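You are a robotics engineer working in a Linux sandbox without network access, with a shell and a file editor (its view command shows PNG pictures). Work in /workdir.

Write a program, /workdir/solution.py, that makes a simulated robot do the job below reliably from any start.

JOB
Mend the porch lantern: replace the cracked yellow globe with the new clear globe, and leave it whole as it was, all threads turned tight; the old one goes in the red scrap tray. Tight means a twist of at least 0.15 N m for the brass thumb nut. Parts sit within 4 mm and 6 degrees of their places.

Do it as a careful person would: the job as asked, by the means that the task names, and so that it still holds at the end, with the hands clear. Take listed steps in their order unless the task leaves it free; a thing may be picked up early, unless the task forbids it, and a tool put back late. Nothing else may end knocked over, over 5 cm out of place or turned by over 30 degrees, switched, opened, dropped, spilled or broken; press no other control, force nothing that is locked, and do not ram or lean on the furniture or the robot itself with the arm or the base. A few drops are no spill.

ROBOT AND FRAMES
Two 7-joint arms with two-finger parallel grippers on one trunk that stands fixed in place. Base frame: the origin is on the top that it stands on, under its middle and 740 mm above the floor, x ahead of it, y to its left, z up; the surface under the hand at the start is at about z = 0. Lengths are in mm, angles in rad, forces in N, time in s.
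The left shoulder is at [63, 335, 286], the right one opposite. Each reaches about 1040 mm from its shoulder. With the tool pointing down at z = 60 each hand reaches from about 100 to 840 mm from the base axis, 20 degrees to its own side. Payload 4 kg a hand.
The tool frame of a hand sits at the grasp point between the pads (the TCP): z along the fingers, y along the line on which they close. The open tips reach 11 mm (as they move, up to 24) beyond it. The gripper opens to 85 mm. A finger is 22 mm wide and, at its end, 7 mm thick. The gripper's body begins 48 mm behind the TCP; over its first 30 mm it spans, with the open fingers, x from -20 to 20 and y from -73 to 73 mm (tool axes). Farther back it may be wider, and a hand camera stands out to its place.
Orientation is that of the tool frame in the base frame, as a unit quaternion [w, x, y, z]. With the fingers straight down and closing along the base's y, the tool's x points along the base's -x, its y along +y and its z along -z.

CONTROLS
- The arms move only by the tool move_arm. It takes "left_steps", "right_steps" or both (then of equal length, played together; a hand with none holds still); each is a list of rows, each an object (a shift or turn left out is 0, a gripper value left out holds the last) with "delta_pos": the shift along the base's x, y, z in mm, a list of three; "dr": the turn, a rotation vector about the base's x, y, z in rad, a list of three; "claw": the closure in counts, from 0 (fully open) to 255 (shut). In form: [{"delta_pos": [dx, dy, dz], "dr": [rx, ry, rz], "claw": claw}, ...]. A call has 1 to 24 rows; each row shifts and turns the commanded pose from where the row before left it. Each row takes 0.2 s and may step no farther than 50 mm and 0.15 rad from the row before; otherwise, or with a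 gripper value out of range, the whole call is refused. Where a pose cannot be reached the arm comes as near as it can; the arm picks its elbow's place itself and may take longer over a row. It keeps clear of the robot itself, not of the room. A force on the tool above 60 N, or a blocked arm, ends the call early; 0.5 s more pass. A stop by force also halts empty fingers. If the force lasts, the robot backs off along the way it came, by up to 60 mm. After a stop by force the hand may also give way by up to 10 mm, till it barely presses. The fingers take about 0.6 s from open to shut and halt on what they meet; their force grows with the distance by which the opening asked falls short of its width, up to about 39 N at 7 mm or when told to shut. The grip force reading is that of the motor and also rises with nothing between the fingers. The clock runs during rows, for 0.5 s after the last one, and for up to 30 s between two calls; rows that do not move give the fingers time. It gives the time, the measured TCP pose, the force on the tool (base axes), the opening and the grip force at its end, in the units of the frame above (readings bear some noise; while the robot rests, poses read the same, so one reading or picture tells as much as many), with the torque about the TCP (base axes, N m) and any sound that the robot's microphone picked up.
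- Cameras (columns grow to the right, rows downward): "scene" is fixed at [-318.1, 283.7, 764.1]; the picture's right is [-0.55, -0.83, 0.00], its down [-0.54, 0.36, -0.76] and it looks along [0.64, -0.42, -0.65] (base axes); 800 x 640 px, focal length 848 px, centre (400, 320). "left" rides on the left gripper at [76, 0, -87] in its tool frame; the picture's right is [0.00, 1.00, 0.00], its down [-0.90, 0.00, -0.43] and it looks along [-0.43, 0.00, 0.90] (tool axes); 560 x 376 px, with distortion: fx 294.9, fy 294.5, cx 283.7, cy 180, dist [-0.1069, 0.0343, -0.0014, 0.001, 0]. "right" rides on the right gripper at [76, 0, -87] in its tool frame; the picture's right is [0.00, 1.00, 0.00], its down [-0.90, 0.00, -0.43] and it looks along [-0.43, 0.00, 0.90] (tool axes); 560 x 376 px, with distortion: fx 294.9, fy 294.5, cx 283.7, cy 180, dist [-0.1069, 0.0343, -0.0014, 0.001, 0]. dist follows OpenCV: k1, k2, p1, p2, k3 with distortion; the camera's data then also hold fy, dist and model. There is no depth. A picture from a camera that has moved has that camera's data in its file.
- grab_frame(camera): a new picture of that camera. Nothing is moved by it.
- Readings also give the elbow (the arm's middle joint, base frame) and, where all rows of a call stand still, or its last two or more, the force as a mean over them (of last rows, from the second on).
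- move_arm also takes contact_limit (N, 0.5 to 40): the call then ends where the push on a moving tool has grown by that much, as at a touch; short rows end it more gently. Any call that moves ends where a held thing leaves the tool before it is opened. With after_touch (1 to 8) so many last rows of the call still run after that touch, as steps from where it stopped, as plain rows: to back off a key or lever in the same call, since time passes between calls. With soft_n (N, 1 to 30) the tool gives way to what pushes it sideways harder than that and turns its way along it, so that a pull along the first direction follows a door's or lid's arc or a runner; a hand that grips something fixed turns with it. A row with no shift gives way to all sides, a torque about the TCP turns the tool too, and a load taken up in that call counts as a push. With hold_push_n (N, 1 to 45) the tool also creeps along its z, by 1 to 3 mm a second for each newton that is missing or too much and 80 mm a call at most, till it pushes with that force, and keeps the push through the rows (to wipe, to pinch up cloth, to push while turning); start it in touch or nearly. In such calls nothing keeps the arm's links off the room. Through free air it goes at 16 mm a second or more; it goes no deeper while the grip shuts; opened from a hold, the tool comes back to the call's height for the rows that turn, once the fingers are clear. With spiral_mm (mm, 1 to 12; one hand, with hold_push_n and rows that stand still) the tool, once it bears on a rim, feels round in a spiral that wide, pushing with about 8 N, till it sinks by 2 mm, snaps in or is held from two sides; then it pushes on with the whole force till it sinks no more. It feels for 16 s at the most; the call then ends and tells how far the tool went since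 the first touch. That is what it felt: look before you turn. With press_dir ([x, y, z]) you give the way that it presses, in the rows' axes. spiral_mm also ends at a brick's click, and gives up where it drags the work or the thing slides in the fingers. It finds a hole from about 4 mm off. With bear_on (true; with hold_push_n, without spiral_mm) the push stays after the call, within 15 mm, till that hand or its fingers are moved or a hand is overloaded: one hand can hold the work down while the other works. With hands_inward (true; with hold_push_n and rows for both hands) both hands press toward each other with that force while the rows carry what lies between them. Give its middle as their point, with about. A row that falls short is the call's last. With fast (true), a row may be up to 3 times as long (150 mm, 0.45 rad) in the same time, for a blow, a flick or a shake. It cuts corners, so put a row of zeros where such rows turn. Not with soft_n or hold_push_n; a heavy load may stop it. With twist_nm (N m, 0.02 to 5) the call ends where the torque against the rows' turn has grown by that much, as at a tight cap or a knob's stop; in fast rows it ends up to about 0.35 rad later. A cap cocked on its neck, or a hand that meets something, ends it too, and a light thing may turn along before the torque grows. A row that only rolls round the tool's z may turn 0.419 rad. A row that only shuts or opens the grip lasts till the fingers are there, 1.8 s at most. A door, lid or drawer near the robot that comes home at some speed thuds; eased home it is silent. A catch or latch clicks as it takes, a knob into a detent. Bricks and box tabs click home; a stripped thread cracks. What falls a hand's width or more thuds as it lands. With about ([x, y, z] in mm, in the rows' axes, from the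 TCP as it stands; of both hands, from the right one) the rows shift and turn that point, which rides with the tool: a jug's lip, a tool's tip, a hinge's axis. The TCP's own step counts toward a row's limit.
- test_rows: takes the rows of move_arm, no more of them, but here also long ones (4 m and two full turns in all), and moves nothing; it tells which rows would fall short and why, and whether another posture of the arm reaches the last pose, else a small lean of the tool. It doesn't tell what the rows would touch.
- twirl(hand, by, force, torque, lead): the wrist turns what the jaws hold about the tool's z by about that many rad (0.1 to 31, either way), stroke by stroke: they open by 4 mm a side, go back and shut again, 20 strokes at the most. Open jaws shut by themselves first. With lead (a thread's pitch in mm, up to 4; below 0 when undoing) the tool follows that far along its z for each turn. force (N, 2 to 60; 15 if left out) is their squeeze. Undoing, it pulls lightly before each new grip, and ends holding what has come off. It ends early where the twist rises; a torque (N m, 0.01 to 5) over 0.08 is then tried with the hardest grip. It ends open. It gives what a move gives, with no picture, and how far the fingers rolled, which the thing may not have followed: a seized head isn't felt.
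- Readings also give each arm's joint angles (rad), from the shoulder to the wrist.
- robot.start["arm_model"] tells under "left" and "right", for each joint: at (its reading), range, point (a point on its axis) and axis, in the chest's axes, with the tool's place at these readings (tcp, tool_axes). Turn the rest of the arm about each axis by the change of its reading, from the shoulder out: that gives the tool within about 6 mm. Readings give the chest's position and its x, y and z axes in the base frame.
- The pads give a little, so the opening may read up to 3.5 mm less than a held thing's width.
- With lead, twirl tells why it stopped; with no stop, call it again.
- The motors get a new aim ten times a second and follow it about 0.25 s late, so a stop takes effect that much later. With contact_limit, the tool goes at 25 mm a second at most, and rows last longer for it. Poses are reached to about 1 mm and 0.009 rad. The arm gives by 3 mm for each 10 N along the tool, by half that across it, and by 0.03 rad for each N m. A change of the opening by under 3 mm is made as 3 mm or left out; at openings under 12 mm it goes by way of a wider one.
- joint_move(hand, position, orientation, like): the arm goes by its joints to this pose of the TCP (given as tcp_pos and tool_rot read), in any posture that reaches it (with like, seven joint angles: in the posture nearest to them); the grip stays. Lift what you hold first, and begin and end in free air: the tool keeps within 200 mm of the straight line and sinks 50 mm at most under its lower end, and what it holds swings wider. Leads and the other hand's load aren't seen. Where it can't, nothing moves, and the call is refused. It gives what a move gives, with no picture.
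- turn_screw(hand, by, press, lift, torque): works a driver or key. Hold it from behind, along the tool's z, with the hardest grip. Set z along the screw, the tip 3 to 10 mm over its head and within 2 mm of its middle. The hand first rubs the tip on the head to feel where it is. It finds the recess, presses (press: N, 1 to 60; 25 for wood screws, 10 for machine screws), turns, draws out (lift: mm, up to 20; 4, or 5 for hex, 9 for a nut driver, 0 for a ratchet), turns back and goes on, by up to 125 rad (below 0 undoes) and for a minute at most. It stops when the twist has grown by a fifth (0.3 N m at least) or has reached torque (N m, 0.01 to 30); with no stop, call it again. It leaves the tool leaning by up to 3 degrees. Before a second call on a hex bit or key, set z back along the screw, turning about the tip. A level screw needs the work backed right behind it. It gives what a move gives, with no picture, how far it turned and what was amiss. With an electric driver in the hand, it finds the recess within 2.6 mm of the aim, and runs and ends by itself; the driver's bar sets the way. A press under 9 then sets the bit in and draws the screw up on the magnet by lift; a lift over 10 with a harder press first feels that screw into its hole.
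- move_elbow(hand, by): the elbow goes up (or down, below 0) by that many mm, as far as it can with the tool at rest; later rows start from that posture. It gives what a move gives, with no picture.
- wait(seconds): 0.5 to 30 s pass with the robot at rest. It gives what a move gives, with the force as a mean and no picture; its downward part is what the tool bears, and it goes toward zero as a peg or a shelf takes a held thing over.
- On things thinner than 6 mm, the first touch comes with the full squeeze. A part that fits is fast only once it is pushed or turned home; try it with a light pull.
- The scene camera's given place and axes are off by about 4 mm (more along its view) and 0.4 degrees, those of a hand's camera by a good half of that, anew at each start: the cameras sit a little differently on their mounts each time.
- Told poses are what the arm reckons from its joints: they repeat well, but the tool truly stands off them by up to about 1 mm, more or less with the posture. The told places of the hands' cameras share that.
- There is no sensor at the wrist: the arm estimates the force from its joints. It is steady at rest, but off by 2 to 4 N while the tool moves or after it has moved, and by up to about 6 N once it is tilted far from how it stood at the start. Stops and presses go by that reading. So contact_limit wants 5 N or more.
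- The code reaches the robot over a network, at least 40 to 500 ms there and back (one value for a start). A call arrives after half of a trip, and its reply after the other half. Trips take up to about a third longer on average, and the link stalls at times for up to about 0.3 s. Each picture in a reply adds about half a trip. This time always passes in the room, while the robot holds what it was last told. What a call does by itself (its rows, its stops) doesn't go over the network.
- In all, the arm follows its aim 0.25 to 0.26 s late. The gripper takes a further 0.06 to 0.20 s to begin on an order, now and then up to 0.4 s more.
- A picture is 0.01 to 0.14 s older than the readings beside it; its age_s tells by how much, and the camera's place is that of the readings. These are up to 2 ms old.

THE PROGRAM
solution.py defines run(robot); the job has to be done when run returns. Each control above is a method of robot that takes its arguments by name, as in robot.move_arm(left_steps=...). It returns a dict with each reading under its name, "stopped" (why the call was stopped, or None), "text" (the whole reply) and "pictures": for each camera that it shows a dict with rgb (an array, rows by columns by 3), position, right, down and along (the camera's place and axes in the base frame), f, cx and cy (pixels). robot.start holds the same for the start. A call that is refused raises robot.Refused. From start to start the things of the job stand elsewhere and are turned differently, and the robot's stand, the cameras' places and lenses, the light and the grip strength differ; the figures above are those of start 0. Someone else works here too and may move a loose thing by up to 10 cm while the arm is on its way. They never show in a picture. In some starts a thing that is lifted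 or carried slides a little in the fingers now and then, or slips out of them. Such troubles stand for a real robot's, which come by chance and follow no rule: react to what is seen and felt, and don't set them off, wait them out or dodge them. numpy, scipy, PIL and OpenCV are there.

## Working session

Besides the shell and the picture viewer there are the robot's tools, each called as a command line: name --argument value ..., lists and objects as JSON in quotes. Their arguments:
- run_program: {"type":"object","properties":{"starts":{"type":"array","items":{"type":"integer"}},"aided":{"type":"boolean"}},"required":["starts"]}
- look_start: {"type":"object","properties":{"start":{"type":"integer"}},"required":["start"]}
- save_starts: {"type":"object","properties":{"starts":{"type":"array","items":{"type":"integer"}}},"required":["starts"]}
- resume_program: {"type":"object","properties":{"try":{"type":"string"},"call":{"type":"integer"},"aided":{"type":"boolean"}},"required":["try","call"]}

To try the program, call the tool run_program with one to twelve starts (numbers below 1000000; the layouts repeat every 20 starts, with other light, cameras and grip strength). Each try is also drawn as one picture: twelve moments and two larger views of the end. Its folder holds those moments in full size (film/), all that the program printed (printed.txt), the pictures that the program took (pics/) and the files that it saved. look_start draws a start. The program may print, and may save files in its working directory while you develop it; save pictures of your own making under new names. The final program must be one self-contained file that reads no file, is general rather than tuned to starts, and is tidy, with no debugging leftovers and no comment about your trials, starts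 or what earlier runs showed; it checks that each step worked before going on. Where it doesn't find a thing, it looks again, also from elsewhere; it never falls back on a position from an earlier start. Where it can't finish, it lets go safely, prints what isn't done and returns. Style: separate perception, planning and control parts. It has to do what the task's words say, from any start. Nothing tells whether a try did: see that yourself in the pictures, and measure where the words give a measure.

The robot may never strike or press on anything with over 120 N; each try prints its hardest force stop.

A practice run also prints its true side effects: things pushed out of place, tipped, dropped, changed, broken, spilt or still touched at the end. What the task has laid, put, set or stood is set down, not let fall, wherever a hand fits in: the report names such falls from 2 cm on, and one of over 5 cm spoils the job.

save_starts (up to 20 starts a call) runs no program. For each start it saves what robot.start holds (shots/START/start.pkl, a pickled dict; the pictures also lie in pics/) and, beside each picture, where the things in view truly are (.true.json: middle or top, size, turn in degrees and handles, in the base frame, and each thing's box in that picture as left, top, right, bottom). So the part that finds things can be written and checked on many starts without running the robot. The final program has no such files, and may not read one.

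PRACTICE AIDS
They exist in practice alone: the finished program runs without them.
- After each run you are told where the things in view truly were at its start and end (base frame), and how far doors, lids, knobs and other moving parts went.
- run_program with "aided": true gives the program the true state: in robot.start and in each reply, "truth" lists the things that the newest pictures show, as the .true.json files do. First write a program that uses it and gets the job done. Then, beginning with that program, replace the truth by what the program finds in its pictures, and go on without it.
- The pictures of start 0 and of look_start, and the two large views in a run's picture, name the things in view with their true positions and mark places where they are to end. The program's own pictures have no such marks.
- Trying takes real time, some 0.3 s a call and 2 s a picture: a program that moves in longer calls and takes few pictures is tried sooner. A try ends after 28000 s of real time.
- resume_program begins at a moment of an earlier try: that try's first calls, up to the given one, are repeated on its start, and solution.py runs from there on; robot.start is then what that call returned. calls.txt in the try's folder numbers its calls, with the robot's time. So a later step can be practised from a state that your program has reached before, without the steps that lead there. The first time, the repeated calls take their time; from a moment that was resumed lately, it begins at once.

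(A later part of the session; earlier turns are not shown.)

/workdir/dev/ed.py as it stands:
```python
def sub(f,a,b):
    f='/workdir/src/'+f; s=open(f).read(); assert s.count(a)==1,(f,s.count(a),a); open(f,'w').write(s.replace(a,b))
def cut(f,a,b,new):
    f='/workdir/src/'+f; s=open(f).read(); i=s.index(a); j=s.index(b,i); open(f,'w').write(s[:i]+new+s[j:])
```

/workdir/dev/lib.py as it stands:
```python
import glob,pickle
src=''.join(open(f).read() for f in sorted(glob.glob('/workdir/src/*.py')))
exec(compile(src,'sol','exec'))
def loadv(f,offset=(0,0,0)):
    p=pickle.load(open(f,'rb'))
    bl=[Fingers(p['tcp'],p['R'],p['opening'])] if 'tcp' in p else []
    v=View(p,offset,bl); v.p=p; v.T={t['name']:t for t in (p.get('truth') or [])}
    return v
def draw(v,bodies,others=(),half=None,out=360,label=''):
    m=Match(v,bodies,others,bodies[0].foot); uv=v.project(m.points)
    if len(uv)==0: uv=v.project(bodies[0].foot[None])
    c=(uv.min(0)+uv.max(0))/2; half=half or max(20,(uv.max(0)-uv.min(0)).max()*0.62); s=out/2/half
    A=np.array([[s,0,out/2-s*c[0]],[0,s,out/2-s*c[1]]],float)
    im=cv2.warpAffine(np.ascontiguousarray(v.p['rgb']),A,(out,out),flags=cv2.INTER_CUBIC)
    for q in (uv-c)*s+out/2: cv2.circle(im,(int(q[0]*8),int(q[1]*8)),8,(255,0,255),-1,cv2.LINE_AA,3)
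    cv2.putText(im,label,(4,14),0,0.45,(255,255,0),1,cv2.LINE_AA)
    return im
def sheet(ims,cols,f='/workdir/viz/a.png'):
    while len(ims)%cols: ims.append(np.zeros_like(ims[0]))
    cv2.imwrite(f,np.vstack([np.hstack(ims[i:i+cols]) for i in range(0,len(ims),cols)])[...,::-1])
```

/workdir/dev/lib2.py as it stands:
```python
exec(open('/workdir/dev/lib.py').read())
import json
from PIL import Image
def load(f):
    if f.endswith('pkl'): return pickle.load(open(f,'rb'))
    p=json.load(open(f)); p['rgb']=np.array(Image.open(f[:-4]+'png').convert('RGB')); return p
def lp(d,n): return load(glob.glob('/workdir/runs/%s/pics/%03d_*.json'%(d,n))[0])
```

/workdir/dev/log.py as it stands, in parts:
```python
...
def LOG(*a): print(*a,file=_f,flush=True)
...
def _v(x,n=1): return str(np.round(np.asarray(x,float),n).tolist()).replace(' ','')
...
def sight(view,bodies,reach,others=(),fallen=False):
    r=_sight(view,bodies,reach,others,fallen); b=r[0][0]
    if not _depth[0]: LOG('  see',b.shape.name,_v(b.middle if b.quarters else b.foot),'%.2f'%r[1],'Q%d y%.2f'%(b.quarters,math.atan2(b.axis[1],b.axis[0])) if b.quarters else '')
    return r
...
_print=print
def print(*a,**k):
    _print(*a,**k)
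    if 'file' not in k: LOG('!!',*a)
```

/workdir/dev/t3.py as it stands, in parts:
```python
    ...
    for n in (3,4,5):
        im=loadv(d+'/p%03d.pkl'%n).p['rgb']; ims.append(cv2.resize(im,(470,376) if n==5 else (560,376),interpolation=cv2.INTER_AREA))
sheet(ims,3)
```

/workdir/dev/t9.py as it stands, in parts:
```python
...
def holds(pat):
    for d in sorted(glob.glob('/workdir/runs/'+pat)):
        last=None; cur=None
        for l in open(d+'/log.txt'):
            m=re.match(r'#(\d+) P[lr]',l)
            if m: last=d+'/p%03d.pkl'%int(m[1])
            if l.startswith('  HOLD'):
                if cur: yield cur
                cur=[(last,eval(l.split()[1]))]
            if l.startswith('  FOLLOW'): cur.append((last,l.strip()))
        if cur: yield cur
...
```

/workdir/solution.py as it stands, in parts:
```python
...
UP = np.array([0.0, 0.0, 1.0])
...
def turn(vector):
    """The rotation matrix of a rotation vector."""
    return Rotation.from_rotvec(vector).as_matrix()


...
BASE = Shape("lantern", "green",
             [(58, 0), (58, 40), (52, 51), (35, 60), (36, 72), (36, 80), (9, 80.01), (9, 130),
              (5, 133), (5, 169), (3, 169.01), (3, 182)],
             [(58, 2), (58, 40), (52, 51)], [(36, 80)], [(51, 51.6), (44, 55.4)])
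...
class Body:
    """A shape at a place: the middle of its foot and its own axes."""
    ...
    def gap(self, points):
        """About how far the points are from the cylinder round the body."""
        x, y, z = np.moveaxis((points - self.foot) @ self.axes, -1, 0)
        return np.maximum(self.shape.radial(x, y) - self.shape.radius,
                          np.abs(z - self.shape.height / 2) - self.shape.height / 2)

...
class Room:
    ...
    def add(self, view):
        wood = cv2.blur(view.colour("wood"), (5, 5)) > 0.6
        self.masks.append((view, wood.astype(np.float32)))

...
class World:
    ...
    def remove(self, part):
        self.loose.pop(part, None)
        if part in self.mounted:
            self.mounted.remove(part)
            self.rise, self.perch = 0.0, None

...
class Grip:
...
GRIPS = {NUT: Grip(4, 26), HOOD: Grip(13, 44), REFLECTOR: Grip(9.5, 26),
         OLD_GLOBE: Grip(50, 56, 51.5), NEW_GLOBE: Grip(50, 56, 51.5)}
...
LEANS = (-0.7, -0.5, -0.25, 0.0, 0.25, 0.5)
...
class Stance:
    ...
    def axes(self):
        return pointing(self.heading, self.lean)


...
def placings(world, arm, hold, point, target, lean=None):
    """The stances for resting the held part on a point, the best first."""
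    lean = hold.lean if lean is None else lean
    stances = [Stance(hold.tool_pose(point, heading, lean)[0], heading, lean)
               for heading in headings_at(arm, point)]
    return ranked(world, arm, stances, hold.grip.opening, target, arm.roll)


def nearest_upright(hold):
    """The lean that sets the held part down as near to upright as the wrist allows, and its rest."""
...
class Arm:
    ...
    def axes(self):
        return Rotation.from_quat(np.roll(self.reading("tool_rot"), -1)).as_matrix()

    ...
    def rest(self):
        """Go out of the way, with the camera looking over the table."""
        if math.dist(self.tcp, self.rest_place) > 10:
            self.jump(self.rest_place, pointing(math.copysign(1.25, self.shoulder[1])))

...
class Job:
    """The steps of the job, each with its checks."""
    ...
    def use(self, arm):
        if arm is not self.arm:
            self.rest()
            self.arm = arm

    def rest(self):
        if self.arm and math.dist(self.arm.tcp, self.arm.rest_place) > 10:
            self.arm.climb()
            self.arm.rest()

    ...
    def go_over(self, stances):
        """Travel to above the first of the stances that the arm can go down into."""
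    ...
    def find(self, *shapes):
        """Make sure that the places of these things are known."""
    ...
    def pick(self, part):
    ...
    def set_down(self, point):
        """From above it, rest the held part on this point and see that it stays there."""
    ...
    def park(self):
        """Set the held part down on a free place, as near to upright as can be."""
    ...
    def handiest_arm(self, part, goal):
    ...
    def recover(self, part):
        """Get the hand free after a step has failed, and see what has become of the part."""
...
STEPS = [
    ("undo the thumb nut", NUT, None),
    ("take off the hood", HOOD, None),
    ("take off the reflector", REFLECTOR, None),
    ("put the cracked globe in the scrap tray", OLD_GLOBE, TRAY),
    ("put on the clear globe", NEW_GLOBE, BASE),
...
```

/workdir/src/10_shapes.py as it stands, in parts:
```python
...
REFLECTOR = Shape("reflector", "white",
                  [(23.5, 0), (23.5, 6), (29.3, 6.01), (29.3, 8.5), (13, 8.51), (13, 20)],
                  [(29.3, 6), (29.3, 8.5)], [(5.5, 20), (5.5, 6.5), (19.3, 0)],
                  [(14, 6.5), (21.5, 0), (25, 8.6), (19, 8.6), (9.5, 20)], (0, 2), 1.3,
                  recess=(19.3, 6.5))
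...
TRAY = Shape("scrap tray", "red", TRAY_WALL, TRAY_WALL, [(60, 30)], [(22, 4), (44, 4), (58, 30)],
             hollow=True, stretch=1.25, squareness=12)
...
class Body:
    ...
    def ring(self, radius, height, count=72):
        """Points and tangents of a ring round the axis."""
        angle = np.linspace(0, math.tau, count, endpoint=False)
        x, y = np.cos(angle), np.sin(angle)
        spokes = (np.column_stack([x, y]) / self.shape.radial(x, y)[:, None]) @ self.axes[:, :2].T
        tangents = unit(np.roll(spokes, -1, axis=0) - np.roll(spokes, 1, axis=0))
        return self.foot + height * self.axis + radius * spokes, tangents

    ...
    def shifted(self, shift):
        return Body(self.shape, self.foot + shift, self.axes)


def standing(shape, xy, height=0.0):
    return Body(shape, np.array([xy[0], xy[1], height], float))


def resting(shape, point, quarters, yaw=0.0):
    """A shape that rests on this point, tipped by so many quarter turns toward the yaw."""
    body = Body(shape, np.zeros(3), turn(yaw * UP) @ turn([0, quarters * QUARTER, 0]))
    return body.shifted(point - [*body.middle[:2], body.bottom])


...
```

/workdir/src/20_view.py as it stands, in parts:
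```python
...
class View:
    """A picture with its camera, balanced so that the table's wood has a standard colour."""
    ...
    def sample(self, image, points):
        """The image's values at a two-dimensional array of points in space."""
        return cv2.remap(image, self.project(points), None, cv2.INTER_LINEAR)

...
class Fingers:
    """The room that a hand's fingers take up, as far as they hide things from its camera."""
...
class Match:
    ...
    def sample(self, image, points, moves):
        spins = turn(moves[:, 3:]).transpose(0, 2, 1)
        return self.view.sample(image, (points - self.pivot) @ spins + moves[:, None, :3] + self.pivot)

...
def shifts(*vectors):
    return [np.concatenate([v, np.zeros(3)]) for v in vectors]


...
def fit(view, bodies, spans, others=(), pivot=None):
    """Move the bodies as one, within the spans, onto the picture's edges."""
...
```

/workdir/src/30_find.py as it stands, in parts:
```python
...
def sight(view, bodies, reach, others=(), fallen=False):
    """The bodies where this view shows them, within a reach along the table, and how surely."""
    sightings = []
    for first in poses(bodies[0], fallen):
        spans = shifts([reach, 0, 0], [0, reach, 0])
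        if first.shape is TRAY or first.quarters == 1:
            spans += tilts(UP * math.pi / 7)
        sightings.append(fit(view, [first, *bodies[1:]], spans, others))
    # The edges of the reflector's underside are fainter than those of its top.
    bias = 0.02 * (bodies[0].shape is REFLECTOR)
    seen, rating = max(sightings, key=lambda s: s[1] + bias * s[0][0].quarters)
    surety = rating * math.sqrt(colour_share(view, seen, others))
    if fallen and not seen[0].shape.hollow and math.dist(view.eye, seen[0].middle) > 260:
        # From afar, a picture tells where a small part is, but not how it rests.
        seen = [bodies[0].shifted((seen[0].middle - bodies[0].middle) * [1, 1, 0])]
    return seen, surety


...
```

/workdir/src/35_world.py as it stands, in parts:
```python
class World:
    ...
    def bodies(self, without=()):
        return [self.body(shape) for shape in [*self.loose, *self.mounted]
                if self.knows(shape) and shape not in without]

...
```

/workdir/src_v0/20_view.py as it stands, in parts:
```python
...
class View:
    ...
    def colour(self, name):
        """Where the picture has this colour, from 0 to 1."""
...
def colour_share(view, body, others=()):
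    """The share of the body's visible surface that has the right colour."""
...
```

```bash
cd /workdir && ls runs/024_start125/*.pkl | tr '\n' ' ' | sed 's#runs/024_start125/##g'; sed -n 196,222p runs/024_start125/log.txt | cut -c1-170; cat > dev/t39.py <<'E'
exec(open('/workdir/dev/lib2.py').read())
ims=[]
for f in sorted(glob.glob('/workdir/runs/024_start125/p*.pkl')):
    p=load(f)
    if 'tcp' not in p or p['tcp'][2]>150 or math.dist(p['tcp'][:2],(282,-509))>30: continue
    v=View(p,p['offset']); v.p=p
    for q in (0,2):
        s,r=fit(v,[resting(REFLECTOR,np.array([*p['tcp'][:2],0]),q)],shifts([7,0,0],[0,7,0])); print(f[-8:],q,round(r,2),round(colour_share(v,s),2))
    b=standing(REFLECTOR,p['tcp'][:2]); print(np.round(v.sample(v.rgb,b.ring(22,8.6,8)[0][None])[0]).tolist())
    ims+= [p['rgb'],np.clip(v.rgb,0,255).astype(np.uint8),np.dstack([(v.colour('white')*255).astype(np.uint8)]*3)]
sheet(ims[:6],3)
E
python3 dev/t39.py
```

```text
p003.pkl p004.pkl p005.pkl p007.pkl p010.pkl p011.pkl p013.pkl p016.pkl p019.pkl p046.pkl p052.pkl p058.pkl p062.pkl p065.pkl p074.pkl p080.pkl p084.pkl p087.pkl p096.pkl p102.pkl p106.pkl p109.pkl p117.pkl p120.pkl p121.pkl p127.pkl p131.pkl p135.pkl p145.pkl p152.pkl p156.pkl p159.pkl p170.pkl p171.pkl p172.pkl p174.pkl p177.pkl p187.pkl p188.pkl p189.pkl p191.pkl p194.pkl p205.pkl p206.pkl p207.pkl p209.pkl p212.pkl p223.pkl p231.pkl p235.pkl p238.pkl p248.pkl p255.pkl p259.pkl p262.pkl p272.pkl p307.pkl #163 372s rm [278.6,-508.2,63.2] h1.32 F[1,0,-0] T-0.05 o25.2/37 q-0.0,2.0 e668  
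#165 375s rm [278.6,-508.1,355.2] h1.31 F[1,1,-0] T-0.09 o25.2/38 q0.0,2.0 e706  
DROP [278.6,-508.1,355.2]
#166 376s rm [278.6,-508.3,354.9] h1.31 F[2,1,0] T-0.09 o50.3/0 q0.0,2.0 e706  heard: thud, thud
#167 383s rj [279.9,-510.1,354.7] h-0.69 F[-0,-0,0] T0.05 o50.3/0 q-0.1,0.0 e705  
!! Trying again: forced drop.
#168 384s rm [279.9,-509.7,354.8] h-0.69 F[-0,-0,0] T0.04 o50.3/0 q-0.1,0.0 e705  
#169 387s rj [279.9,-469.6,475.5] h-1.25 F[1,-1,1] T-0.04 o50.3/0 q-0.0,-0.7 e703  
#170 Ps 
#171 Pl 
#172 Pr 
  search reflector [('[285.0,-512.0]', 0, 0.91), ('[84.0,346.0]', 0, 0.47), ('[488.0,-188.0]', 0, 0.45)]
#173 403s rj [284.3,-512.3,355.1] h1.31 F[2,-0,1] T0.03 o50.3/0 q0.1,2.0 e706  
#174 Pr 
  see reflector [278.3,-508.0,0.0] 0.91 
  STANCE [278.3,-508.0,33.0] h1.32 l0.00 c1.5
#176 406s rm [277.8,-507.9,98.6] h1.31 F[2,-0,0] T0.02 o46.2/0 q0.0,2.0 e684  
#177 Pr 
  see reflector [278.7,-508.2,0.0] 0.50 
  search reflector [('[279.0,-508.0]', 0, 0.5), ('[236.0,-654.0]', 0, 0.0)]
#178 408s rm [278.3,-508.1,51.8] h1.31 F[1,0,1] T0.10 o46.2/0 q0.0,2.0 e661  
#179 410s rm [278.5,-508.0,32.5] h1.32 F[1,-2,1] T0.11 o46.2/0 q0.0,2.0 e649 co=6.0 
#180 412s rm [278.6,-508.1,32.8] h1.32 F[2,-2,1] T0.10 o25.2/37 q0.0,2.0 e649  
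  HOLD [-0.0,0.0,32.8] lean 0.00
#181 413s rm [278.9,-509.0,63.6] h1.32 F[1,0,0] T0.00 o15.6/2 q0.0,2.0 e669  
!! Trying again: the reflector has left the fingers.
#182 414s rm [278.6,-508.5,63.1] h1.31 F[0,0,0] T0.02 o46.2/0 q0.0,2.0 e668  
p102.pkl 0 0.86 0.51
p102.pkl 2 0.61 0.43
[[127.0, 143.0, 154.0], [109.0, 135.0, 160.0], [172.0, 149.0, 135.0], [182.0, 145.0, 105.0], [254.0, 217.0, 194.0], [222.0, 179.0, 140.0], [196.0, 158.0, 119.0], [172.0, 161.0, 155.0]]
p159.pkl 0 0.85 0.37
p159.pkl 2 0.56 0.3
[[129.0, 144.0, 157.0], [111.0, 136.0, 162.0], [132.0, 118.0, 110.0], [100.0, 92.0, 68.0], [240.0, 203.0, 175.0], [208.0, 165.0, 122.0], [182.0, 145.0, 102.0], [165.0, 155.0, 148.0]]
p177.pkl 0 0.85 0.35
p177.pkl 2 0.57 0.29
[[128.0, 146.0, 158.0], [108.0, 133.0, 161.0], [137.0, 123.0, 115.0], [95.0, 88.0, 64.0], [239.0, 204.0, 175.0], [208.0, 165.0, 123.0], [181.0, 143.0, 103.0], [161.0, 148.0, 138.0]]
p194.pkl 0 0.85 0.36
p194.pkl 2 0.57 0.3
[[124.0, 141.0, 155.0], [113.0, 140.0, 167.0], [140.0, 126.0, 121.0], [88.0, 83.0, 61.0], [234.0, 198.0, 167.0], [203.0, 162.0, 118.0], [174.0, 138.0, 97.0], [155.0, 144.0, 133.0]]
p212.pkl 0 0.85 0.37
p212.pkl 2 0.57 0.3
[[129.0, 145.0, 158.0], [111.0, 136.0, 165.0], [148.0, 131.0, 123.0], [95.0, 88.0, 65.0], [233.0, 198.0, 169.0], [203.0, 163.0, 122.0], [176.0, 140.0, 99.0], [158.0, 147.0, 138.0]]
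```

View /workdir/viz/a.png

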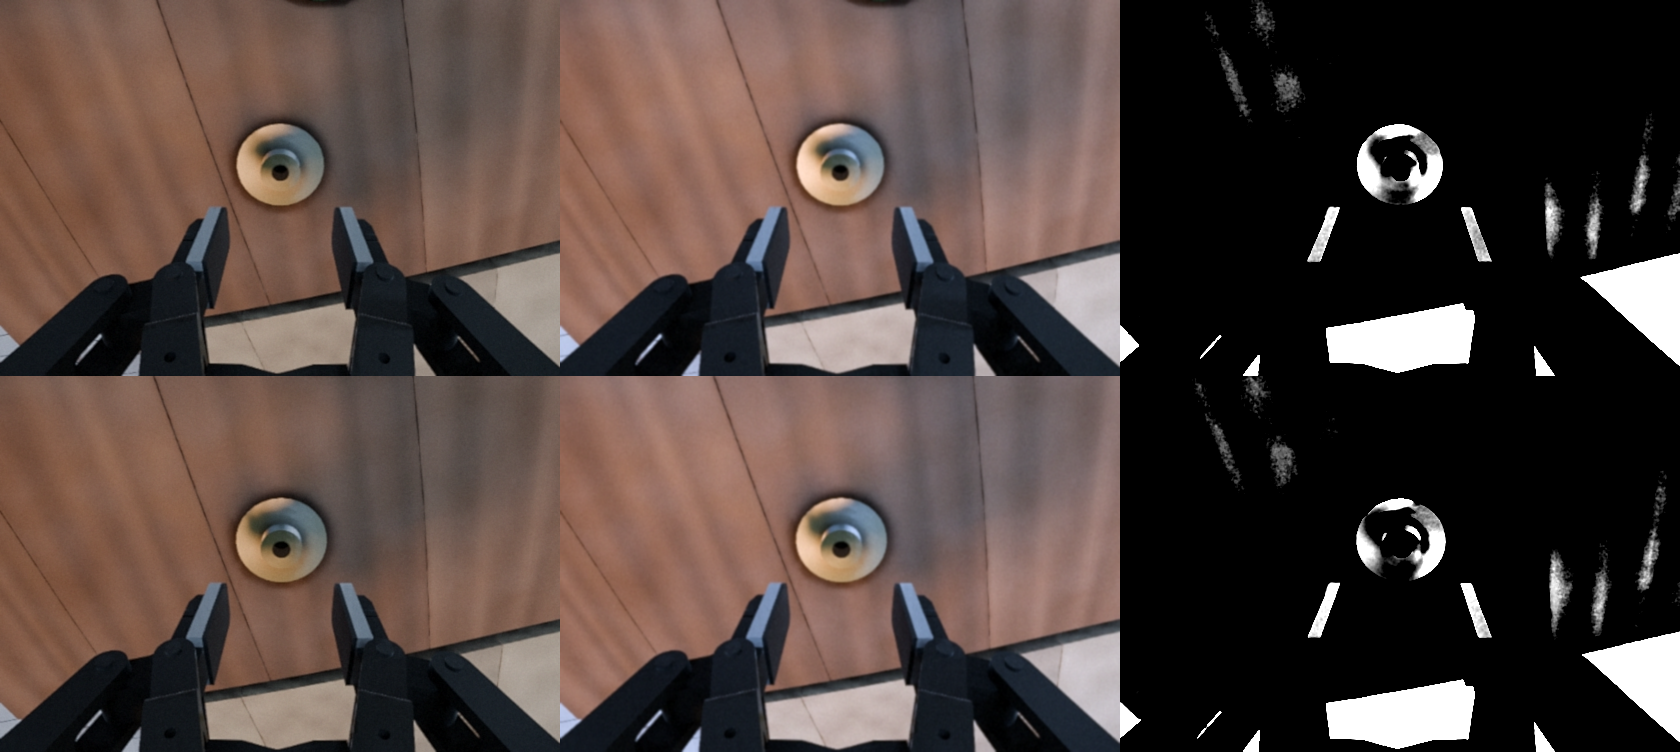

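```bash
cd /workdir && python3 - <<'E'
import glob,re,collections,numpy as np
S=collections.defaultdict(list)
for f in sorted(glob.glob('runs/0[12]*/log.txt')):
    if int(f[5:8])<11: continue
    for l in open(f):
        m=re.match(r'  see (.+?) \[(.*?)\] (\d\.\d+)',l)
        if m: S[m[1]].append((float(m[3]),f[5:-8]))
for k,v in S.items():
    a=np.array([x[0] for x in v]); print(k,len(a),'hist',np.histogram(a,[0,.2,.3,.36,.42,.48,.55,.65,1.01])[0])
print(sorted((s,f) for s,f in S['reflector'] if .25<s<.62))
E
du -sh runs; ls runs/023_start134 runs/013_start61 | head -20
```

```text
lantern 755 hist [  2   1   0   0   5  12 301 434]
brass thumb nut 562 hist [ 24   0   5   3   5  13  25 487]
hood 202 hist [  2   0   1   0   0   1  76 122]
reflector 275 hist [  6   5   1   1   3   4   2 253]
scrap tray 62 hist [ 0  0  0  0  0  0  7 55]
cracked globe 31 hist [ 0  0  0  0  0  0  0 31]
clear globe 277 hist [ 11   9   1   1  10   7  11 227]
[(0.28, '011_start5'), (0.28, '011_start5'), (0.28, '011_start5'), (0.28, '011_start5'), (0.29, '011_start5'), (0.3, '011_start0'), (0.36, '011_start0'), (0.44, '013_start73'), (0.47, '011_start2'), (0.47, '011_start8'), (0.5, '024_start125'), (0.5, '024_start125'), (0.51, '024_start125'), (0.52, '024_start125'), (0.61, '011_start18')]
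3.7G	runs
runs/013_start61:
calls.txt
film.png
log.txt
p003.pkl
p004.pkl
p005.pkl
p007.pkl
p010.pkl
p011.pkl
p013.pkl
p016.pkl
p019.pkl
p046.pkl
p052.pkl
p058.pkl
p062.pkl
p066.pkl
p078.pkl
p082.pkl
```

```bash
cd /workdir && cat > dev/t40.py <<'E'
exec(open('/workdir/dev/lib2.py').read())
import re,os
ims=[]
for f in sorted(glob.glob('/workdir/runs/0[12]*/log.txt')):
    if int(f.split('/')[-2][:3])<11: continue
    n=None
    for l in open(f):
        m=re.match(r'#(\d+) P[lr]',l)
        if m: n=int(m[1])
        m=re.match(r'  see reflector \[(.*?)\] (\d\.\d+)',l)
        if m and float(m[2])<0.62 and '024_' not in f:
            p=load(os.path.dirname(f)+'/p%03d.pkl'%n); v=View(p,p['offset']); v.p=p; xyz=np.array(eval(m[1]))
            g=standing(REFLECTOR,xyz,xyz[2] if xyz[2]>30 else 0)
            s,su=sight(v,[g],12,(),xyz[2]<30); sh=colour_share(v,s)
            ims.append(draw(v,s,half=70,out=280,label='%s:%d %s d%d r%.2f c%.2f'%(f.split('/')[-2][1:].replace('_start','/'),n,m[2],math.dist(v.eye,xyz),su/max(sh,1e-6)**.5,sh)))
sheet(ims,7)
E
python3 dev/t40.py
```

```text
(no output)
```

View /workdir/viz/a.png

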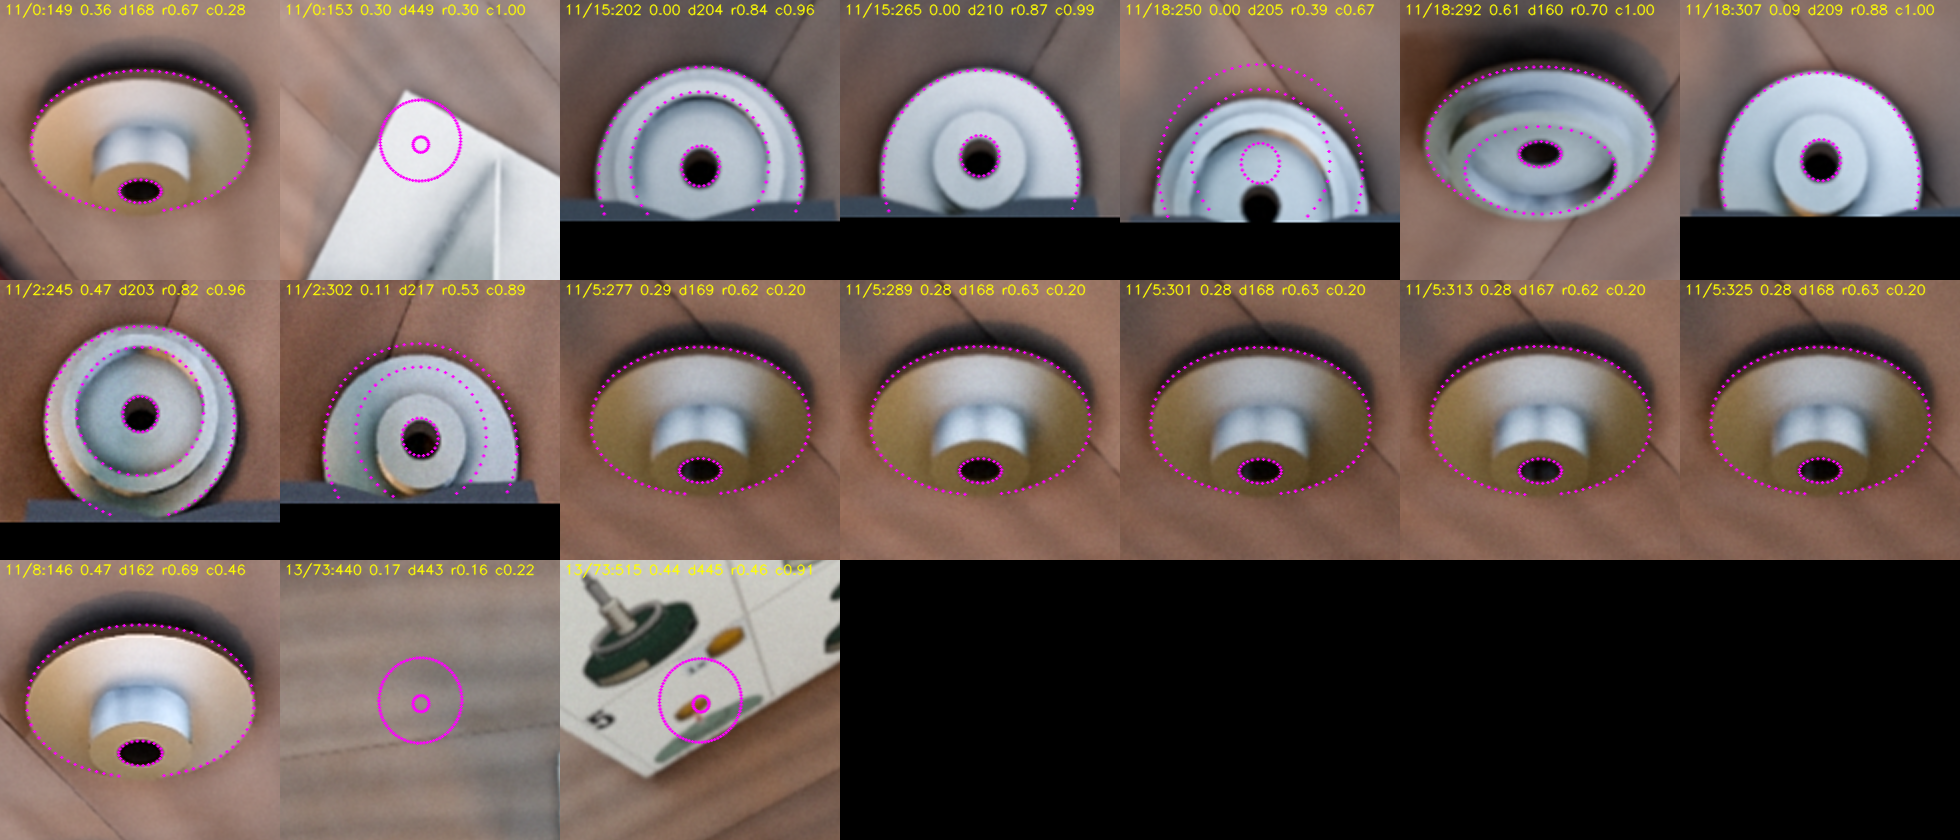

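```bash
cd /workdir && python3 - <<'E'
exec(open('/workdir/dev/ed.py').read())
sub('30_find.py','''    surety = rating * math.sqrt(colour_share(view, seen, others))
    if fallen and not seen[0].shape.hollow and math.dist(view.eye, seen[0].middle) > 260:
        # From afar, a picture tells where a small part is, but not how it rests.
        seen = [bodies[0].shifted((seen[0].middle - bodies[0].middle) * [1, 1, 0])]
    return seen, surety
''','''    share, near = colour_share(view, seen, others), math.dist(view.eye, seen[0].middle) < 260
    if near and seen[0].shape is REFLECTOR and seen[0].bottom < TRAY.height:
        # On the table it takes on the colours that it mirrors, so its edges count for more.
        share = max(share, 0.55)
    if fallen and not near and not seen[0].shape.hollow:
        # From afar, a picture tells where a small part is, but not how it rests.
        seen = [bodies[0].shifted((seen[0].middle - bodies[0].middle) * [1, 1, 0])]
    return seen, rating * math.sqrt(share)
''')
E
ls dev/x*.py; grep -ln REFLECTOR dev/x*.py; cat dev/x2.py | head -50
cat > dev/t41.py <<'E'
# near views without a reflector at the aim: how sure is the program that there is one?
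exec(open('/workdir/dev/lib2.py').read())
import re,os
from multiprocessing import Pool
J=[]
for f in sorted(glob.glob('/workdir/runs/01[238]*/log.txt')+glob.glob('/workdir/runs/024*/log.txt')):
    n=None
    for l in open(f):
        m=re.match(r'#(\d+) P[lr]',l)
        if m: n=int(m[1])
        m=re.match(r'  see (brass thumb nut|hood|reflector|clear globe) \[(.*?)\] (\d\.\d+)',l)
        if m and float(m[3])>0.55 and eval(m[2])[2]<5: J.append((os.path.dirname(f)+'/p%03d.pkl'%n,m[1],eval(m[2])))
def one(j):
    f,name,xyz=j; p=load(f)
    if p['tcp'][2]>150: return None
    v=View(p,p['offset'],[Fingers(p['tcp'],p['R'],p['opening'])]); a=np.random.default_rng(len(f)+int(xyz[0]*10)).uniform(0,6.28)
    return name,sight(v,[standing(REFLECTOR,xyz)],7,(),True)[1],sight(v,[standing(REFLECTOR,np.array(xyz[:2])+45*np.array([math.cos(a),math.sin(a)]))],7,(),True)[1]
with Pool(2) as P: R=[r for r in P.map(one,J[::2]) if r]
for k in set(r[0] for r in R):
    a=np.array([r[1:] for r in R if r[0]==k]); print(k,len(a),'at the thing',np.round(np.percentile(a[:,0],[0,50,100]),2),'45 mm aside',np.round(np.percentile(a[:,1],[0,50,95,100]),2))
E
OMP_NUM_THREADS=1 timeout 500 python3 dev/t41.py
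```

```text
dev/x1.py
dev/x2.py
dev/x3.py
dev/x4.py
dev/x5.py
dev/x6.py
dev/x7.py
dev/xl.py
dev/xlib.py
dev/xr.py
dev/x2.py
dev/x3.py
dev/x7.py
dev/xl.py
dev/xr.py
FORCE={}
_poses=poses
def poses(body,fallen):
    r=_poses(body,fallen)
    if fallen and body.shape in FORCE:
        q,yaw=FORCE[body.shape]; r=[resting(body.shape,np.array([*body.middle[:2],body.bottom]),q,yaw)]
    return r
def show(j,part):
    A=j.arm; j.find(part); c=j.world.body(part).middle; LOG('SHOW',part.name,_v(c),FORCE.get(part))
    for roll in (-2.2,-0.7,0.8,2.3):
        try:
            h=A.bearing(c)+roll; j.travel(c,h); A.look()
            s=Stance(np.array([*c[:2],100.]),h)
            if crowding(j.world,s,70,part)<6 and A.can_reach(s.tcp,s.axes): A.move(s.tcp,s.axes,opening=60); A.look()
        except Trouble as t: print('show',t)
_put=World.put
def put(self,body):
    if body.shape in FORCE and sys._getframe(1).f_code.co_name=='set_down': FORCE[body.shape]=(body.quarters,math.atan2(body.axis[1],body.axis[0]))
    _put(self,body)
World.put=put
import sys
def attempt(f,j,part,*a,**k):
    try: f(j,part,*a,**k)
    except Trouble as t:
        print('harness',f.__name__,part.name,t)
        try: j.recover(part)
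        except Trouble as t: print('also',t)
@guarded
def run(j,rng):
    for _,p,g in STEPS[:3]: j.bring(p,g)
    kind=int(abs(j.link.robot.start['right_tcp_pos'][1])*10)%2; LOG('KIND',kind)
    if kind:
        FORCE[NUT]=(0,0); attempt(tip,j,NUT); attempt(show,j,NUT)
        LOG('RIGHTED nut',right(j,NUT,3)); FORCE.clear(); attempt(show,j,NUT)
        attempt(tip,j,REFLECTOR,-0.7,1.2); attempt(show,j,REFLECTOR); LOG('RIGHTED reflector',right(j,REFLECTOR,3))
    for part in ([] if kind else [REFLECTOR,HOOD,REFLECTOR,HOOD])+[NUT,NUT]:
        attempt(drop,j,part,rng)
        if part is NUT: attempt(show,j,part)
        LOG('RIGHTED',part.name,right(j,part,3))
    j.overview()
hood 38 at the thing [0.26 0.31 0.37] 45 mm aside [0.12 0.18 0.29 0.33]
brass thumb nut 63 at the thing [0.2  0.21 0.25] 45 mm aside [0.09 0.15 0.22 0.23]
reflector 32 at the thing [0.76 0.85 0.93] 45 mm aside [0.12 0.18 0.25 0.34]
clear globe 16 at the thing [0.27 0.34 0.36] 45 mm aside [0.15 0.2  0.35 0.35]
```

```bash
cd /workdir && cat dev/xlib.py | head -50; cat > dev/x8.py <<'E'
# the whole job; the reflector is flipped on purpose before it is put back
_bring=Job.bring; _st={}
def flip(j,near_foot):
    w=j.world; j.find(REFLECTOR); j.use(j.handiest_arm(REFLECTOR,None)); A=j.arm
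    g,L=GRIPS[REFLECTOR],LEANS
    GRIPS[REFLECTOR]=Grip(1.5,58.5,lean=-0.7); globals()['LEANS']=(-0.7,)
    try: j.pick(REFLECTOR)
    finally: GRIPS[REFLECTOR]=g; globals()['LEANS']=L
    h=j.hold; rng=_st['rng']
    # pretend that it was upside down when taken, so that the program's righting flips it
    h.part=Body(REFLECTOR,h.part.foot+h.part.axis*14.5,h.part.axes@turn([0,math.pi,0]))
    if near_foot:
        lean,_=nearest_upright(h)
        for _ in range(300):
            az=rng.uniform(0.2,1.5); d=rng.uniform(115,150); side=rng.choice([-1,1])
            spot=np.array([60+d*math.cos(az),side*(330-d*math.sin(az)),0])
            if min(b.gap(spot+UP) for b in w.bodies())<60: continue
            st=placings(w,A,h,spot,REFLECTOR,lean)
            if st and st[0].cost<25:
                try: j.go_over(st)
                except OutOfReach: continue
                LOG('FLIP near foot',_v(spot)); print('flip near foot',_v(spot)); j.set_down(spot); break
        else: print('flip in the open'); j.park()
    else: print('flip in the open'); j.park()
    j.rest(); w.remove(REFLECTOR); w.fallen.add(REFLECTOR)
def bring(j,part,goal):
    if part is REFLECTOR and goal is BASE:
        try: flip(j,_st['rng'].random()<0.7)
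        except Trouble as t: print('harness',t); j.recover(part)
        LOG('FLIPPED')
    _bring(j,part,goal)
Job.bring=bring
del STEPS[-2:]
_run=run
def run(robot):
    _st['rng']=np.random.default_rng(int(abs(robot.start['left_tcp_pos'][0])*10))
    try: _run(robot)
    except Exception: LOG(_tb.format_exc()); _print(_tb.format_exc()[-600:])
E
cat src/*.py dev/log.py dev/x8.py > solution.py; python3 -c "import ast; ast.parse(open('solution.py').read())"
```

```text
import numpy as np, pickle, math, time
from scipy.spatial.transform import Rotation as Rot
DOWN=np.diag([-1.,1.,-1.])
def Rz(a): return Rot.from_rotvec([0,0,a]).as_matrix()
def q2R(q): return Rot.from_quat([q[1],q[2],q[3],q[0]]).as_matrix()
def R2q(R):
    q=Rot.from_matrix(R).as_quat(); return [float(q[3]),float(q[0]),float(q[1]),float(q[2])]
class X:
    def __init__(s,robot):
        s.r=robot; s.last=robot.start; s.n=0; s.truth={}; s.t0=time.time()
        if 'left_tcp_pos' not in robot.start: s.up(robot.wait(seconds=0.5))
        s.up(robot.start); s.cp={}; s.cR={}
        for h in ('left','right'): s.sync(h)
    def extra(s,r): return [l for l in r['text'].split('\n') if l and not l.startswith(('time_s','left_','right_','chest')) and 'joints allow' not in l]
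    def sync(s,h): s.cp[h]=s.pos(h); s.cR[h]=s.R(h)
    def up(s,r):
        if 'left_tcp_pos' in r: s.last=r
        for t in r.get('truth') or []: s.truth[t['name']]=t
        return r
    def pos(s,h): return np.array(s.last[h+'_tcp_pos'],float)
    def R(s,h): return q2R(s.last[h+'_tool_rot'])
    def q(s,h): return np.array(s.last[h+'_joint angles'])
    def show(s,h,tag=''):
        r=s.last; R=s.R(h)
        print(tag,'t',r['time_s'],'rt %.0f'%(time.time()-s.t0),r[h+'_tcp_pos'],'cmd',s.cp[h].round(1),'tilt',(R[:2,2]*1000).round(),'yaw %.2f'%math.atan2(-R[1,0],-R[0,0]),'F',r[h+'_force'],'T',r[h+'_torque'],'op',r[h+'_opening'],r[h+'_finger_force'],'q',s.q(h).round(2).tolist(),'el',np.round(r[h+'_elbow']),'STOP' if r['stopped'] else '',r.get('sound',''))
    def tr(s,*keys):
        print('   ',[(n[-8:],t['centre'],t['yaw'],t['tilt']) for n,t in s.truth.items() if 'centre' in t and any(k in n for k in keys)])
    def rows(s,h,rows,**kw):
        while rows:
            part,rows=rows[:24],rows[24:]
            r=s.up(s.r.move_arm(**{h+'_steps':part},**kw))
            for row in part:
                s.cp[h]=s.cp[h]+row.get('delta_pos',[0,0,0]); s.cR[h]=Rot.from_rotvec(row.get('dr',[0,0,0])).as_matrix()@s.cR[h]
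            extra=s.extra(r)
            if extra: print('   extra:',extra)
            if r['stopped']: s.sync(h); break
        return r
    def go(s,h,p=None,R=None,claw=None,step=45,rstep=0.14,**kw):
        d=np.zeros(3) if p is None else np.array(p,float)-s.cp[h]
        w=np.zeros(3) if R is None else Rot.from_matrix(R@s.cR[h].T).as_rotvec()
        n=max(1,math.ceil(np.linalg.norm(d)/step),math.ceil(np.linalg.norm(w)/rstep))
        row={'delta_pos':(d/n).tolist(),'dr':(w/n).tolist()}
        if claw is not None: row['claw']=int(claw)
        return s.rows(h,[row]*n,**kw)
    def roll(s,h,a,dz=0,step=0.41,**kw):
        n=math.ceil(abs(a)/step); ax=-s.cR[h][:,2]
        row={'dr':(ax*a/n).tolist()}
        if dz: row['delta_pos']=[0,0,dz/n]
        return s.rows(h,[row]*n,**kw)
    def claw(s,h,c): return s.rows(h,[{'claw':int(c)}])
```

run_program --starts '[134,125,112,118]' --aided false

```text
start 134: the program ran to its end; ended at 519 s after 262 calls; force stops 0; side effects: none; picture: runs/025_start134/film.png
truly, at the start (base frame, mm): lantern base middle [143.0, -5.0, 91.0], turned -87.0 degrees; clear globe middle [319.0, -53.0, 38.0], turned 82.0 degrees; lantern hood middle [142.0, -2.0, 161.0], turned -87.0 degrees; brass thumb nut middle [142.0, -2.0, 184.0], turned -87.0 degrees; cracked yellow globe middle [142.0, -2.0, 110.0], turned -87.0 degrees; scrap top [190.0, 205.0, 4.0], turned -90.0 degrees; lantern leaflet middle [484.0, 94.0, 133.0], turned -86.0 degrees; red scrap tray middle [190.0, 205.0, 15.0], turned -90.0 degrees
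truly, at the end (base frame, mm): lantern base middle [143.0, -5.0, 91.0], turned -87.0 degrees; clear globe middle [142.0, -3.0, 110.0], turned 125.0 degrees; lantern reflector middle [143.0, -3.0, 151.0], turned -13.0 degrees; lantern hood middle [323.0, 439.0, 13.0], turned 27.0 degrees; brass thumb nut middle [183.0, -182.0, 11.0], turned -135.0 degrees; cracked yellow globe middle [190.0, 203.0, 42.0], turned -71.0 degrees; scrap top [190.0, 205.0, 4.0], turned -90.0 degrees
Trying again: the brass thumb nut has left the fingers.
flip in the open
The lantern is mended.

start 125: the program ran to its end; ended at 519 s after 255 calls; force stops 0; side effects: none; picture: runs/025_start125/film.png
truly, at the start (base frame, mm): lantern base middle [318.0, -113.0, 91.0], turned -79.0 degrees; clear globe middle [147.0, -64.0, 38.0], turned 69.0 degrees; lantern hood middle [317.0, -110.0, 161.0], turned -79.0 degrees; brass thumb nut middle [317.0, -110.0, 184.0], turned -79.0 degrees; cracked yellow globe middle [317.0, -110.0, 110.0], turned -79.0 degrees; scrap top [290.0, 155.0, 4.0], turned -90.0 degrees; lantern leaflet middle [574.0, -19.0, 133.0], turned -95.0 degrees
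truly, at the end (base frame, mm): lantern base middle [319.0, -112.0, 91.0], turned -79.0 degrees; clear globe middle [318.0, -109.0, 110.0], turned 123.0 degrees; lantern reflector middle [318.0, -108.0, 151.0], turned -167.0 degrees; lantern hood middle [358.0, -287.0, 13.0], turned -111.0 degrees; brass thumb nut middle [138.0, 131.0, 11.0], turned -150.0 degrees; cracked yellow globe middle [290.0, 156.0, 42.0], turned -127.0 degrees; scrap top [290.0, 155.0, 4.0], turned -90.0 degrees
Trying again: the right hand was stopped (stopped (right hand): the held thing left the tool; the commanded pose is now the measured one).
flip in the open
harness the reflector has left the fingers
The lantern is mended.

start 112: the program ran to its end; ended at 502 s after 250 calls; force stops 0; side effects: none; picture: runs/025_start112/film.png
truly, at the start (base frame, mm): lantern base middle [328.0, -169.0, 91.0], turned -85.0 degrees; clear globe middle [158.0, -1.0, 38.0], turned 47.0 degrees; lantern hood middle [328.0, -166.0, 161.0], turned -85.0 degrees; brass thumb nut middle [328.0, -166.0, 184.0], turned -85.0 degrees; cracked yellow globe middle [328.0, -166.0, 110.0], turned -85.0 degrees; scrap top [290.0, 105.0, 4.0], turned -90.0 degrees; lantern leaflet middle [595.0, -64.0, 133.0], turned -97.0 degrees; red scrap tray middle [290.0, 105.0, 15.0], turned -90.0 degrees
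truly, at the end (base frame, mm): lantern base middle [328.0, -169.0, 91.0], turned -85.0 degrees; clear globe middle [328.0, -165.0, 110.0], turned 19.0 degrees; lantern reflector middle [328.0, -165.0, 151.0], turned 14.0 degrees; lantern hood middle [108.0, 154.0, 13.0], turned -45.0 degrees; brass thumb nut middle [348.0, -367.0, 11.0], turned 138.0 degrees; cracked yellow globe middle [290.0, 106.0, 42.0], turned -97.0 degrees; scrap top [290.0, 105.0, 4.0], turned -90.0 degrees
flip near foot [192.8,286.5,0.0]
The lantern is mended.

start 118: the program ran to its end; ended at 425 s after 209 calls; force stops 0; side effects: none; picture: runs/025_start118/film.png
truly, at the start (base frame, mm): lantern base middle [277.0, -30.0, 91.0], turned -117.0 degrees; clear globe middle [320.0, -162.0, 38.0], turned 88.0 degrees; lantern hood middle [278.0, -28.0, 161.0], turned -117.0 degrees; brass thumb nut middle [278.0, -28.0, 184.0], turned -117.0 degrees; cracked yellow globe middle [278.0, -28.0, 110.0], turned -117.0 degrees; scrap top [240.0, 205.0, 4.0], turned -90.0 degrees; lantern leaflet middle [534.0, 81.0, 133.0], turned -77.0 degrees; red scrap tray middle [240.0, 205.0, 15.0], turned -90.0 degrees
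truly, at the end (base frame, mm): lantern base middle [277.0, -30.0, 91.0], turned -117.0 degrees; clear globe middle [279.0, -27.0, 110.0], turned 106.0 degrees; lantern reflector middle [279.0, -28.0, 151.0], turned -53.0 degrees; lantern hood middle [318.0, 453.0, 13.0], turned -48.0 degrees; brass thumb nut middle [159.0, -168.0, 11.0], turned 155.0 degrees; cracked yellow globe middle [241.0, 202.0, 42.0], turned -108.0 degrees; scrap top [240.0, 205.0, 4.0], turned -90.0 degrees
harness the fingers did not close on the reflector
The lantern is mended.
```

```bash
cd /workdir && cat src/*.py > solution.py; for s in 134 125 112 118; do echo == $s; f=$(ls -d runs/*_start$s | tail -n 1)/log.txt; sed -n '/DONE clear/,$p' $f | grep  "FLIP\|see reflector\|!!\|HOLD\|DONE\|STANCE" | cut -c1-120 | head -70; done
```

```text
== 134
== DONE clear globe lantern real 1864
  see reflector [364.0,-202.4,0.0] 0.91 
  STANCE [363.6,-214.9,23.4] h-1.60 l-0.70 c1.4
  see reflector [364.0,-200.1,0.0] 0.88 
  HOLD [5.3,0.0,26.0] lean -0.70
!! flip in the open
  STANCE [333.7,-452.9,34.9] h-2.24 l1.20 c7.6
FLIPPED
  see reflector [339.1,-440.6,0.0] 0.90 
  STANCE [339.1,-440.6,33.0] h-0.38 l0.00 c0.2
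  see reflector [338.8,-439.9,10.0] 0.82 Q2 y0.00
  see reflector [339.0,-440.5,10.0] 0.90 Q2 y0.00
  STANCE [341.7,-426.8,24.9] h1.37 l-0.70 c1.2
  see reflector [339.0,-442.1,10.0] 0.51 Q2 y0.00
  HOLD [-7.4,-0.0,12.7] lean 2.44
  STANCE [368.4,-166.6,37.2] h2.04 l1.20 c5.1
  see reflector [366.1,-178.5,0.0] 0.90 
  STANCE [366.1,-178.5,33.0] h0.21 l0.00 c0.3
  see reflector [365.6,-178.4,0.0] 0.90 
  HOLD [-0.5,0.0,33.0] lean 0.00
  STANCE [142.3,-2.6,174.0] h0.58 l0.00 c2.0
  see reflector [142.4,-3.2,141.0] 0.85 
== DONE reflector lantern real 2360
!! The lantern is mended.
== 125
== DONE clear globe lantern real 1802
  see reflector [90.8,-10.9,0.0] 0.07 
  see reflector [319.3,-322.0,0.0] 0.69 
  STANCE [317.4,-334.3,23.4] h-1.72 l-0.70 c10.5
  see reflector [318.9,-317.7,10.0] 0.60 Q2 y0.00
  see reflector [319.3,-322.1,10.0] 0.68 Q2 y0.00
  STANCE [317.2,-335.9,24.9] h-1.72 l-0.70 c10.6
  see reflector [319.0,-317.9,10.0] 0.60 Q2 y0.00
  HOLD [-7.3,-0.0,13.2] lean 2.44
!! flip in the open
  STANCE [311.1,-481.3,19.9] h0.66 l-0.70 c2.2
!! harness the reflector has left the fingers
FLIPPED
  see reflector [263.4,-482.1,0.0] 0.90 
  STANCE [269.2,-482.9,35.0] h-0.14 l-0.25 c15.6
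  see reflector [263.4,-482.1,10.0] 0.79 Q2 y0.00
  see reflector [263.7,-482.3,10.0] 0.90 Q2 y0.00
  STANCE [276.8,-477.4,24.9] h0.36 l-0.70 c0.8
  see reflector [262.2,-482.5,10.0] 0.72 Q2 y0.00
  HOLD [-6.6,0.0,13.4] lean 2.44
  STANCE [316.7,-479.7,36.7] h-2.59 l1.20 c6.2
  see reflector [318.2,-483.0,0.0] 0.91 
  STANCE [318.2,-483.0,33.0] h-0.28 l0.00 c0.3
  see reflector [318.3,-482.5,0.0] 0.87 
  HOLD [0.4,0.0,33.4] lean 0.00
  STANCE [318.6,-109.1,174.4] h0.96 l0.00 c1.0
  see reflector [318.8,-108.3,141.0] 0.84 
== DONE reflector lantern real 2385
!! The lantern is mended.
== 112
== DONE clear globe lantern real 1769
  see reflector [329.2,-467.0,0.0] 0.91 
  STANCE [340.0,-460.7,23.4] h0.53 l-0.70 c3.1
  see reflector [327.3,-463.8,0.0] 0.68 
  HOLD [5.3,-0.0,25.8] lean -0.70
  STANCE [193.7,264.7,34.9] h1.61 l1.20 c4.6
FLIP near foot [192.8,286.5,0.0]
!! flip near foot [192.8,286.5,0.0]
FLIPPED
  see reflector [189.6,263.9,0.0] 0.79 
  STANCE [189.6,263.9,33.0] h0.11 l0.00 c0.9
  see reflector [189.2,261.8,10.0] 0.66 Q2 y0.00
  see reflector [189.9,263.7,10.0] 0.81 Q2 y0.00
  STANCE [203.8,265.2,24.9] h0.11 l-0.70 c1.0
  see reflector [187.1,262.4,10.0] 0.69 Q2 y0.00
  HOLD [-7.8,0.0,12.8] lean 2.44
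  STANCE [294.7,-518.7,37.5] h-2.49 l1.20 c3.1
  see reflector [309.8,-517.3,0.0] 0.89 
  STANCE [309.8,-517.3,33.0] h1.36 l0.00 c2.5
  see reflector [309.3,-517.3,0.0] 0.64 
  HOLD [-0.2,0.0,33.3] lean 0.00
  STANCE [327.4,-164.3,174.3] h3.05 l0.00 c0.9
  see reflector [328.1,-165.4,141.0] 0.86 
== DONE reflector lantern real 2335
!! The lantern is mended.
== 118
== DONE clear globe lantern real 1818
  see reflector [462.5,-247.0,0.0] 0.90 
  STANCE [459.7,-259.2,23.4] h-1.80 l-0.70 c7.3
  see reflector [461.9,-245.8,0.0] 0.86 
!! harness the fingers did not close on the reflector
FLIPPED
  see reflector [556.4,-277.9,0.0] 0.72 
  see reflector [554.2,-280.0,0.0] 0.90 
  STANCE [554.2,-280.0,33.0] h2.85 l0.00 c5.9
  see reflector [556.6,-280.0,0.0] 0.90 
  HOLD [-0.2,-0.0,33.3] lean 0.00
  STANCE [279.9,-27.5,174.3] h3.69 l0.00 c1.9
  see reflector [280.2,-27.8,141.0] 0.84 
== DONE reflector lantern real 2018
!! The lantern is mended.
```

```bash
cd /workdir && cat src/*.py > solution.py && python3 dev/chk.py | grep -v "unused local"; grep -n "LOG\|truth\|open(\|harness" solution.py; awk 'length>105' solution.py | wc -l; rm -rf src_v6; cp -r src src_v6; md5sum solution.py; tail -n 14 solution.py
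```

```text
1700 lines
0
df3e25afc58c711a3ff725ef54c3a5f4  solution.py


def run(robot):
    job, steps = Job(robot), list(STEPS)
    try:
        job.survey()
        while steps:
            job.bring(*steps[0][1:])
            steps.pop(0)
        print("The lantern is mended.")
    except Trouble as trouble:
        print(f"Stopped: {trouble}. Not done: {'; '.join(step[0] for step in steps)}.")
    finally:
        job.stand_down()
```

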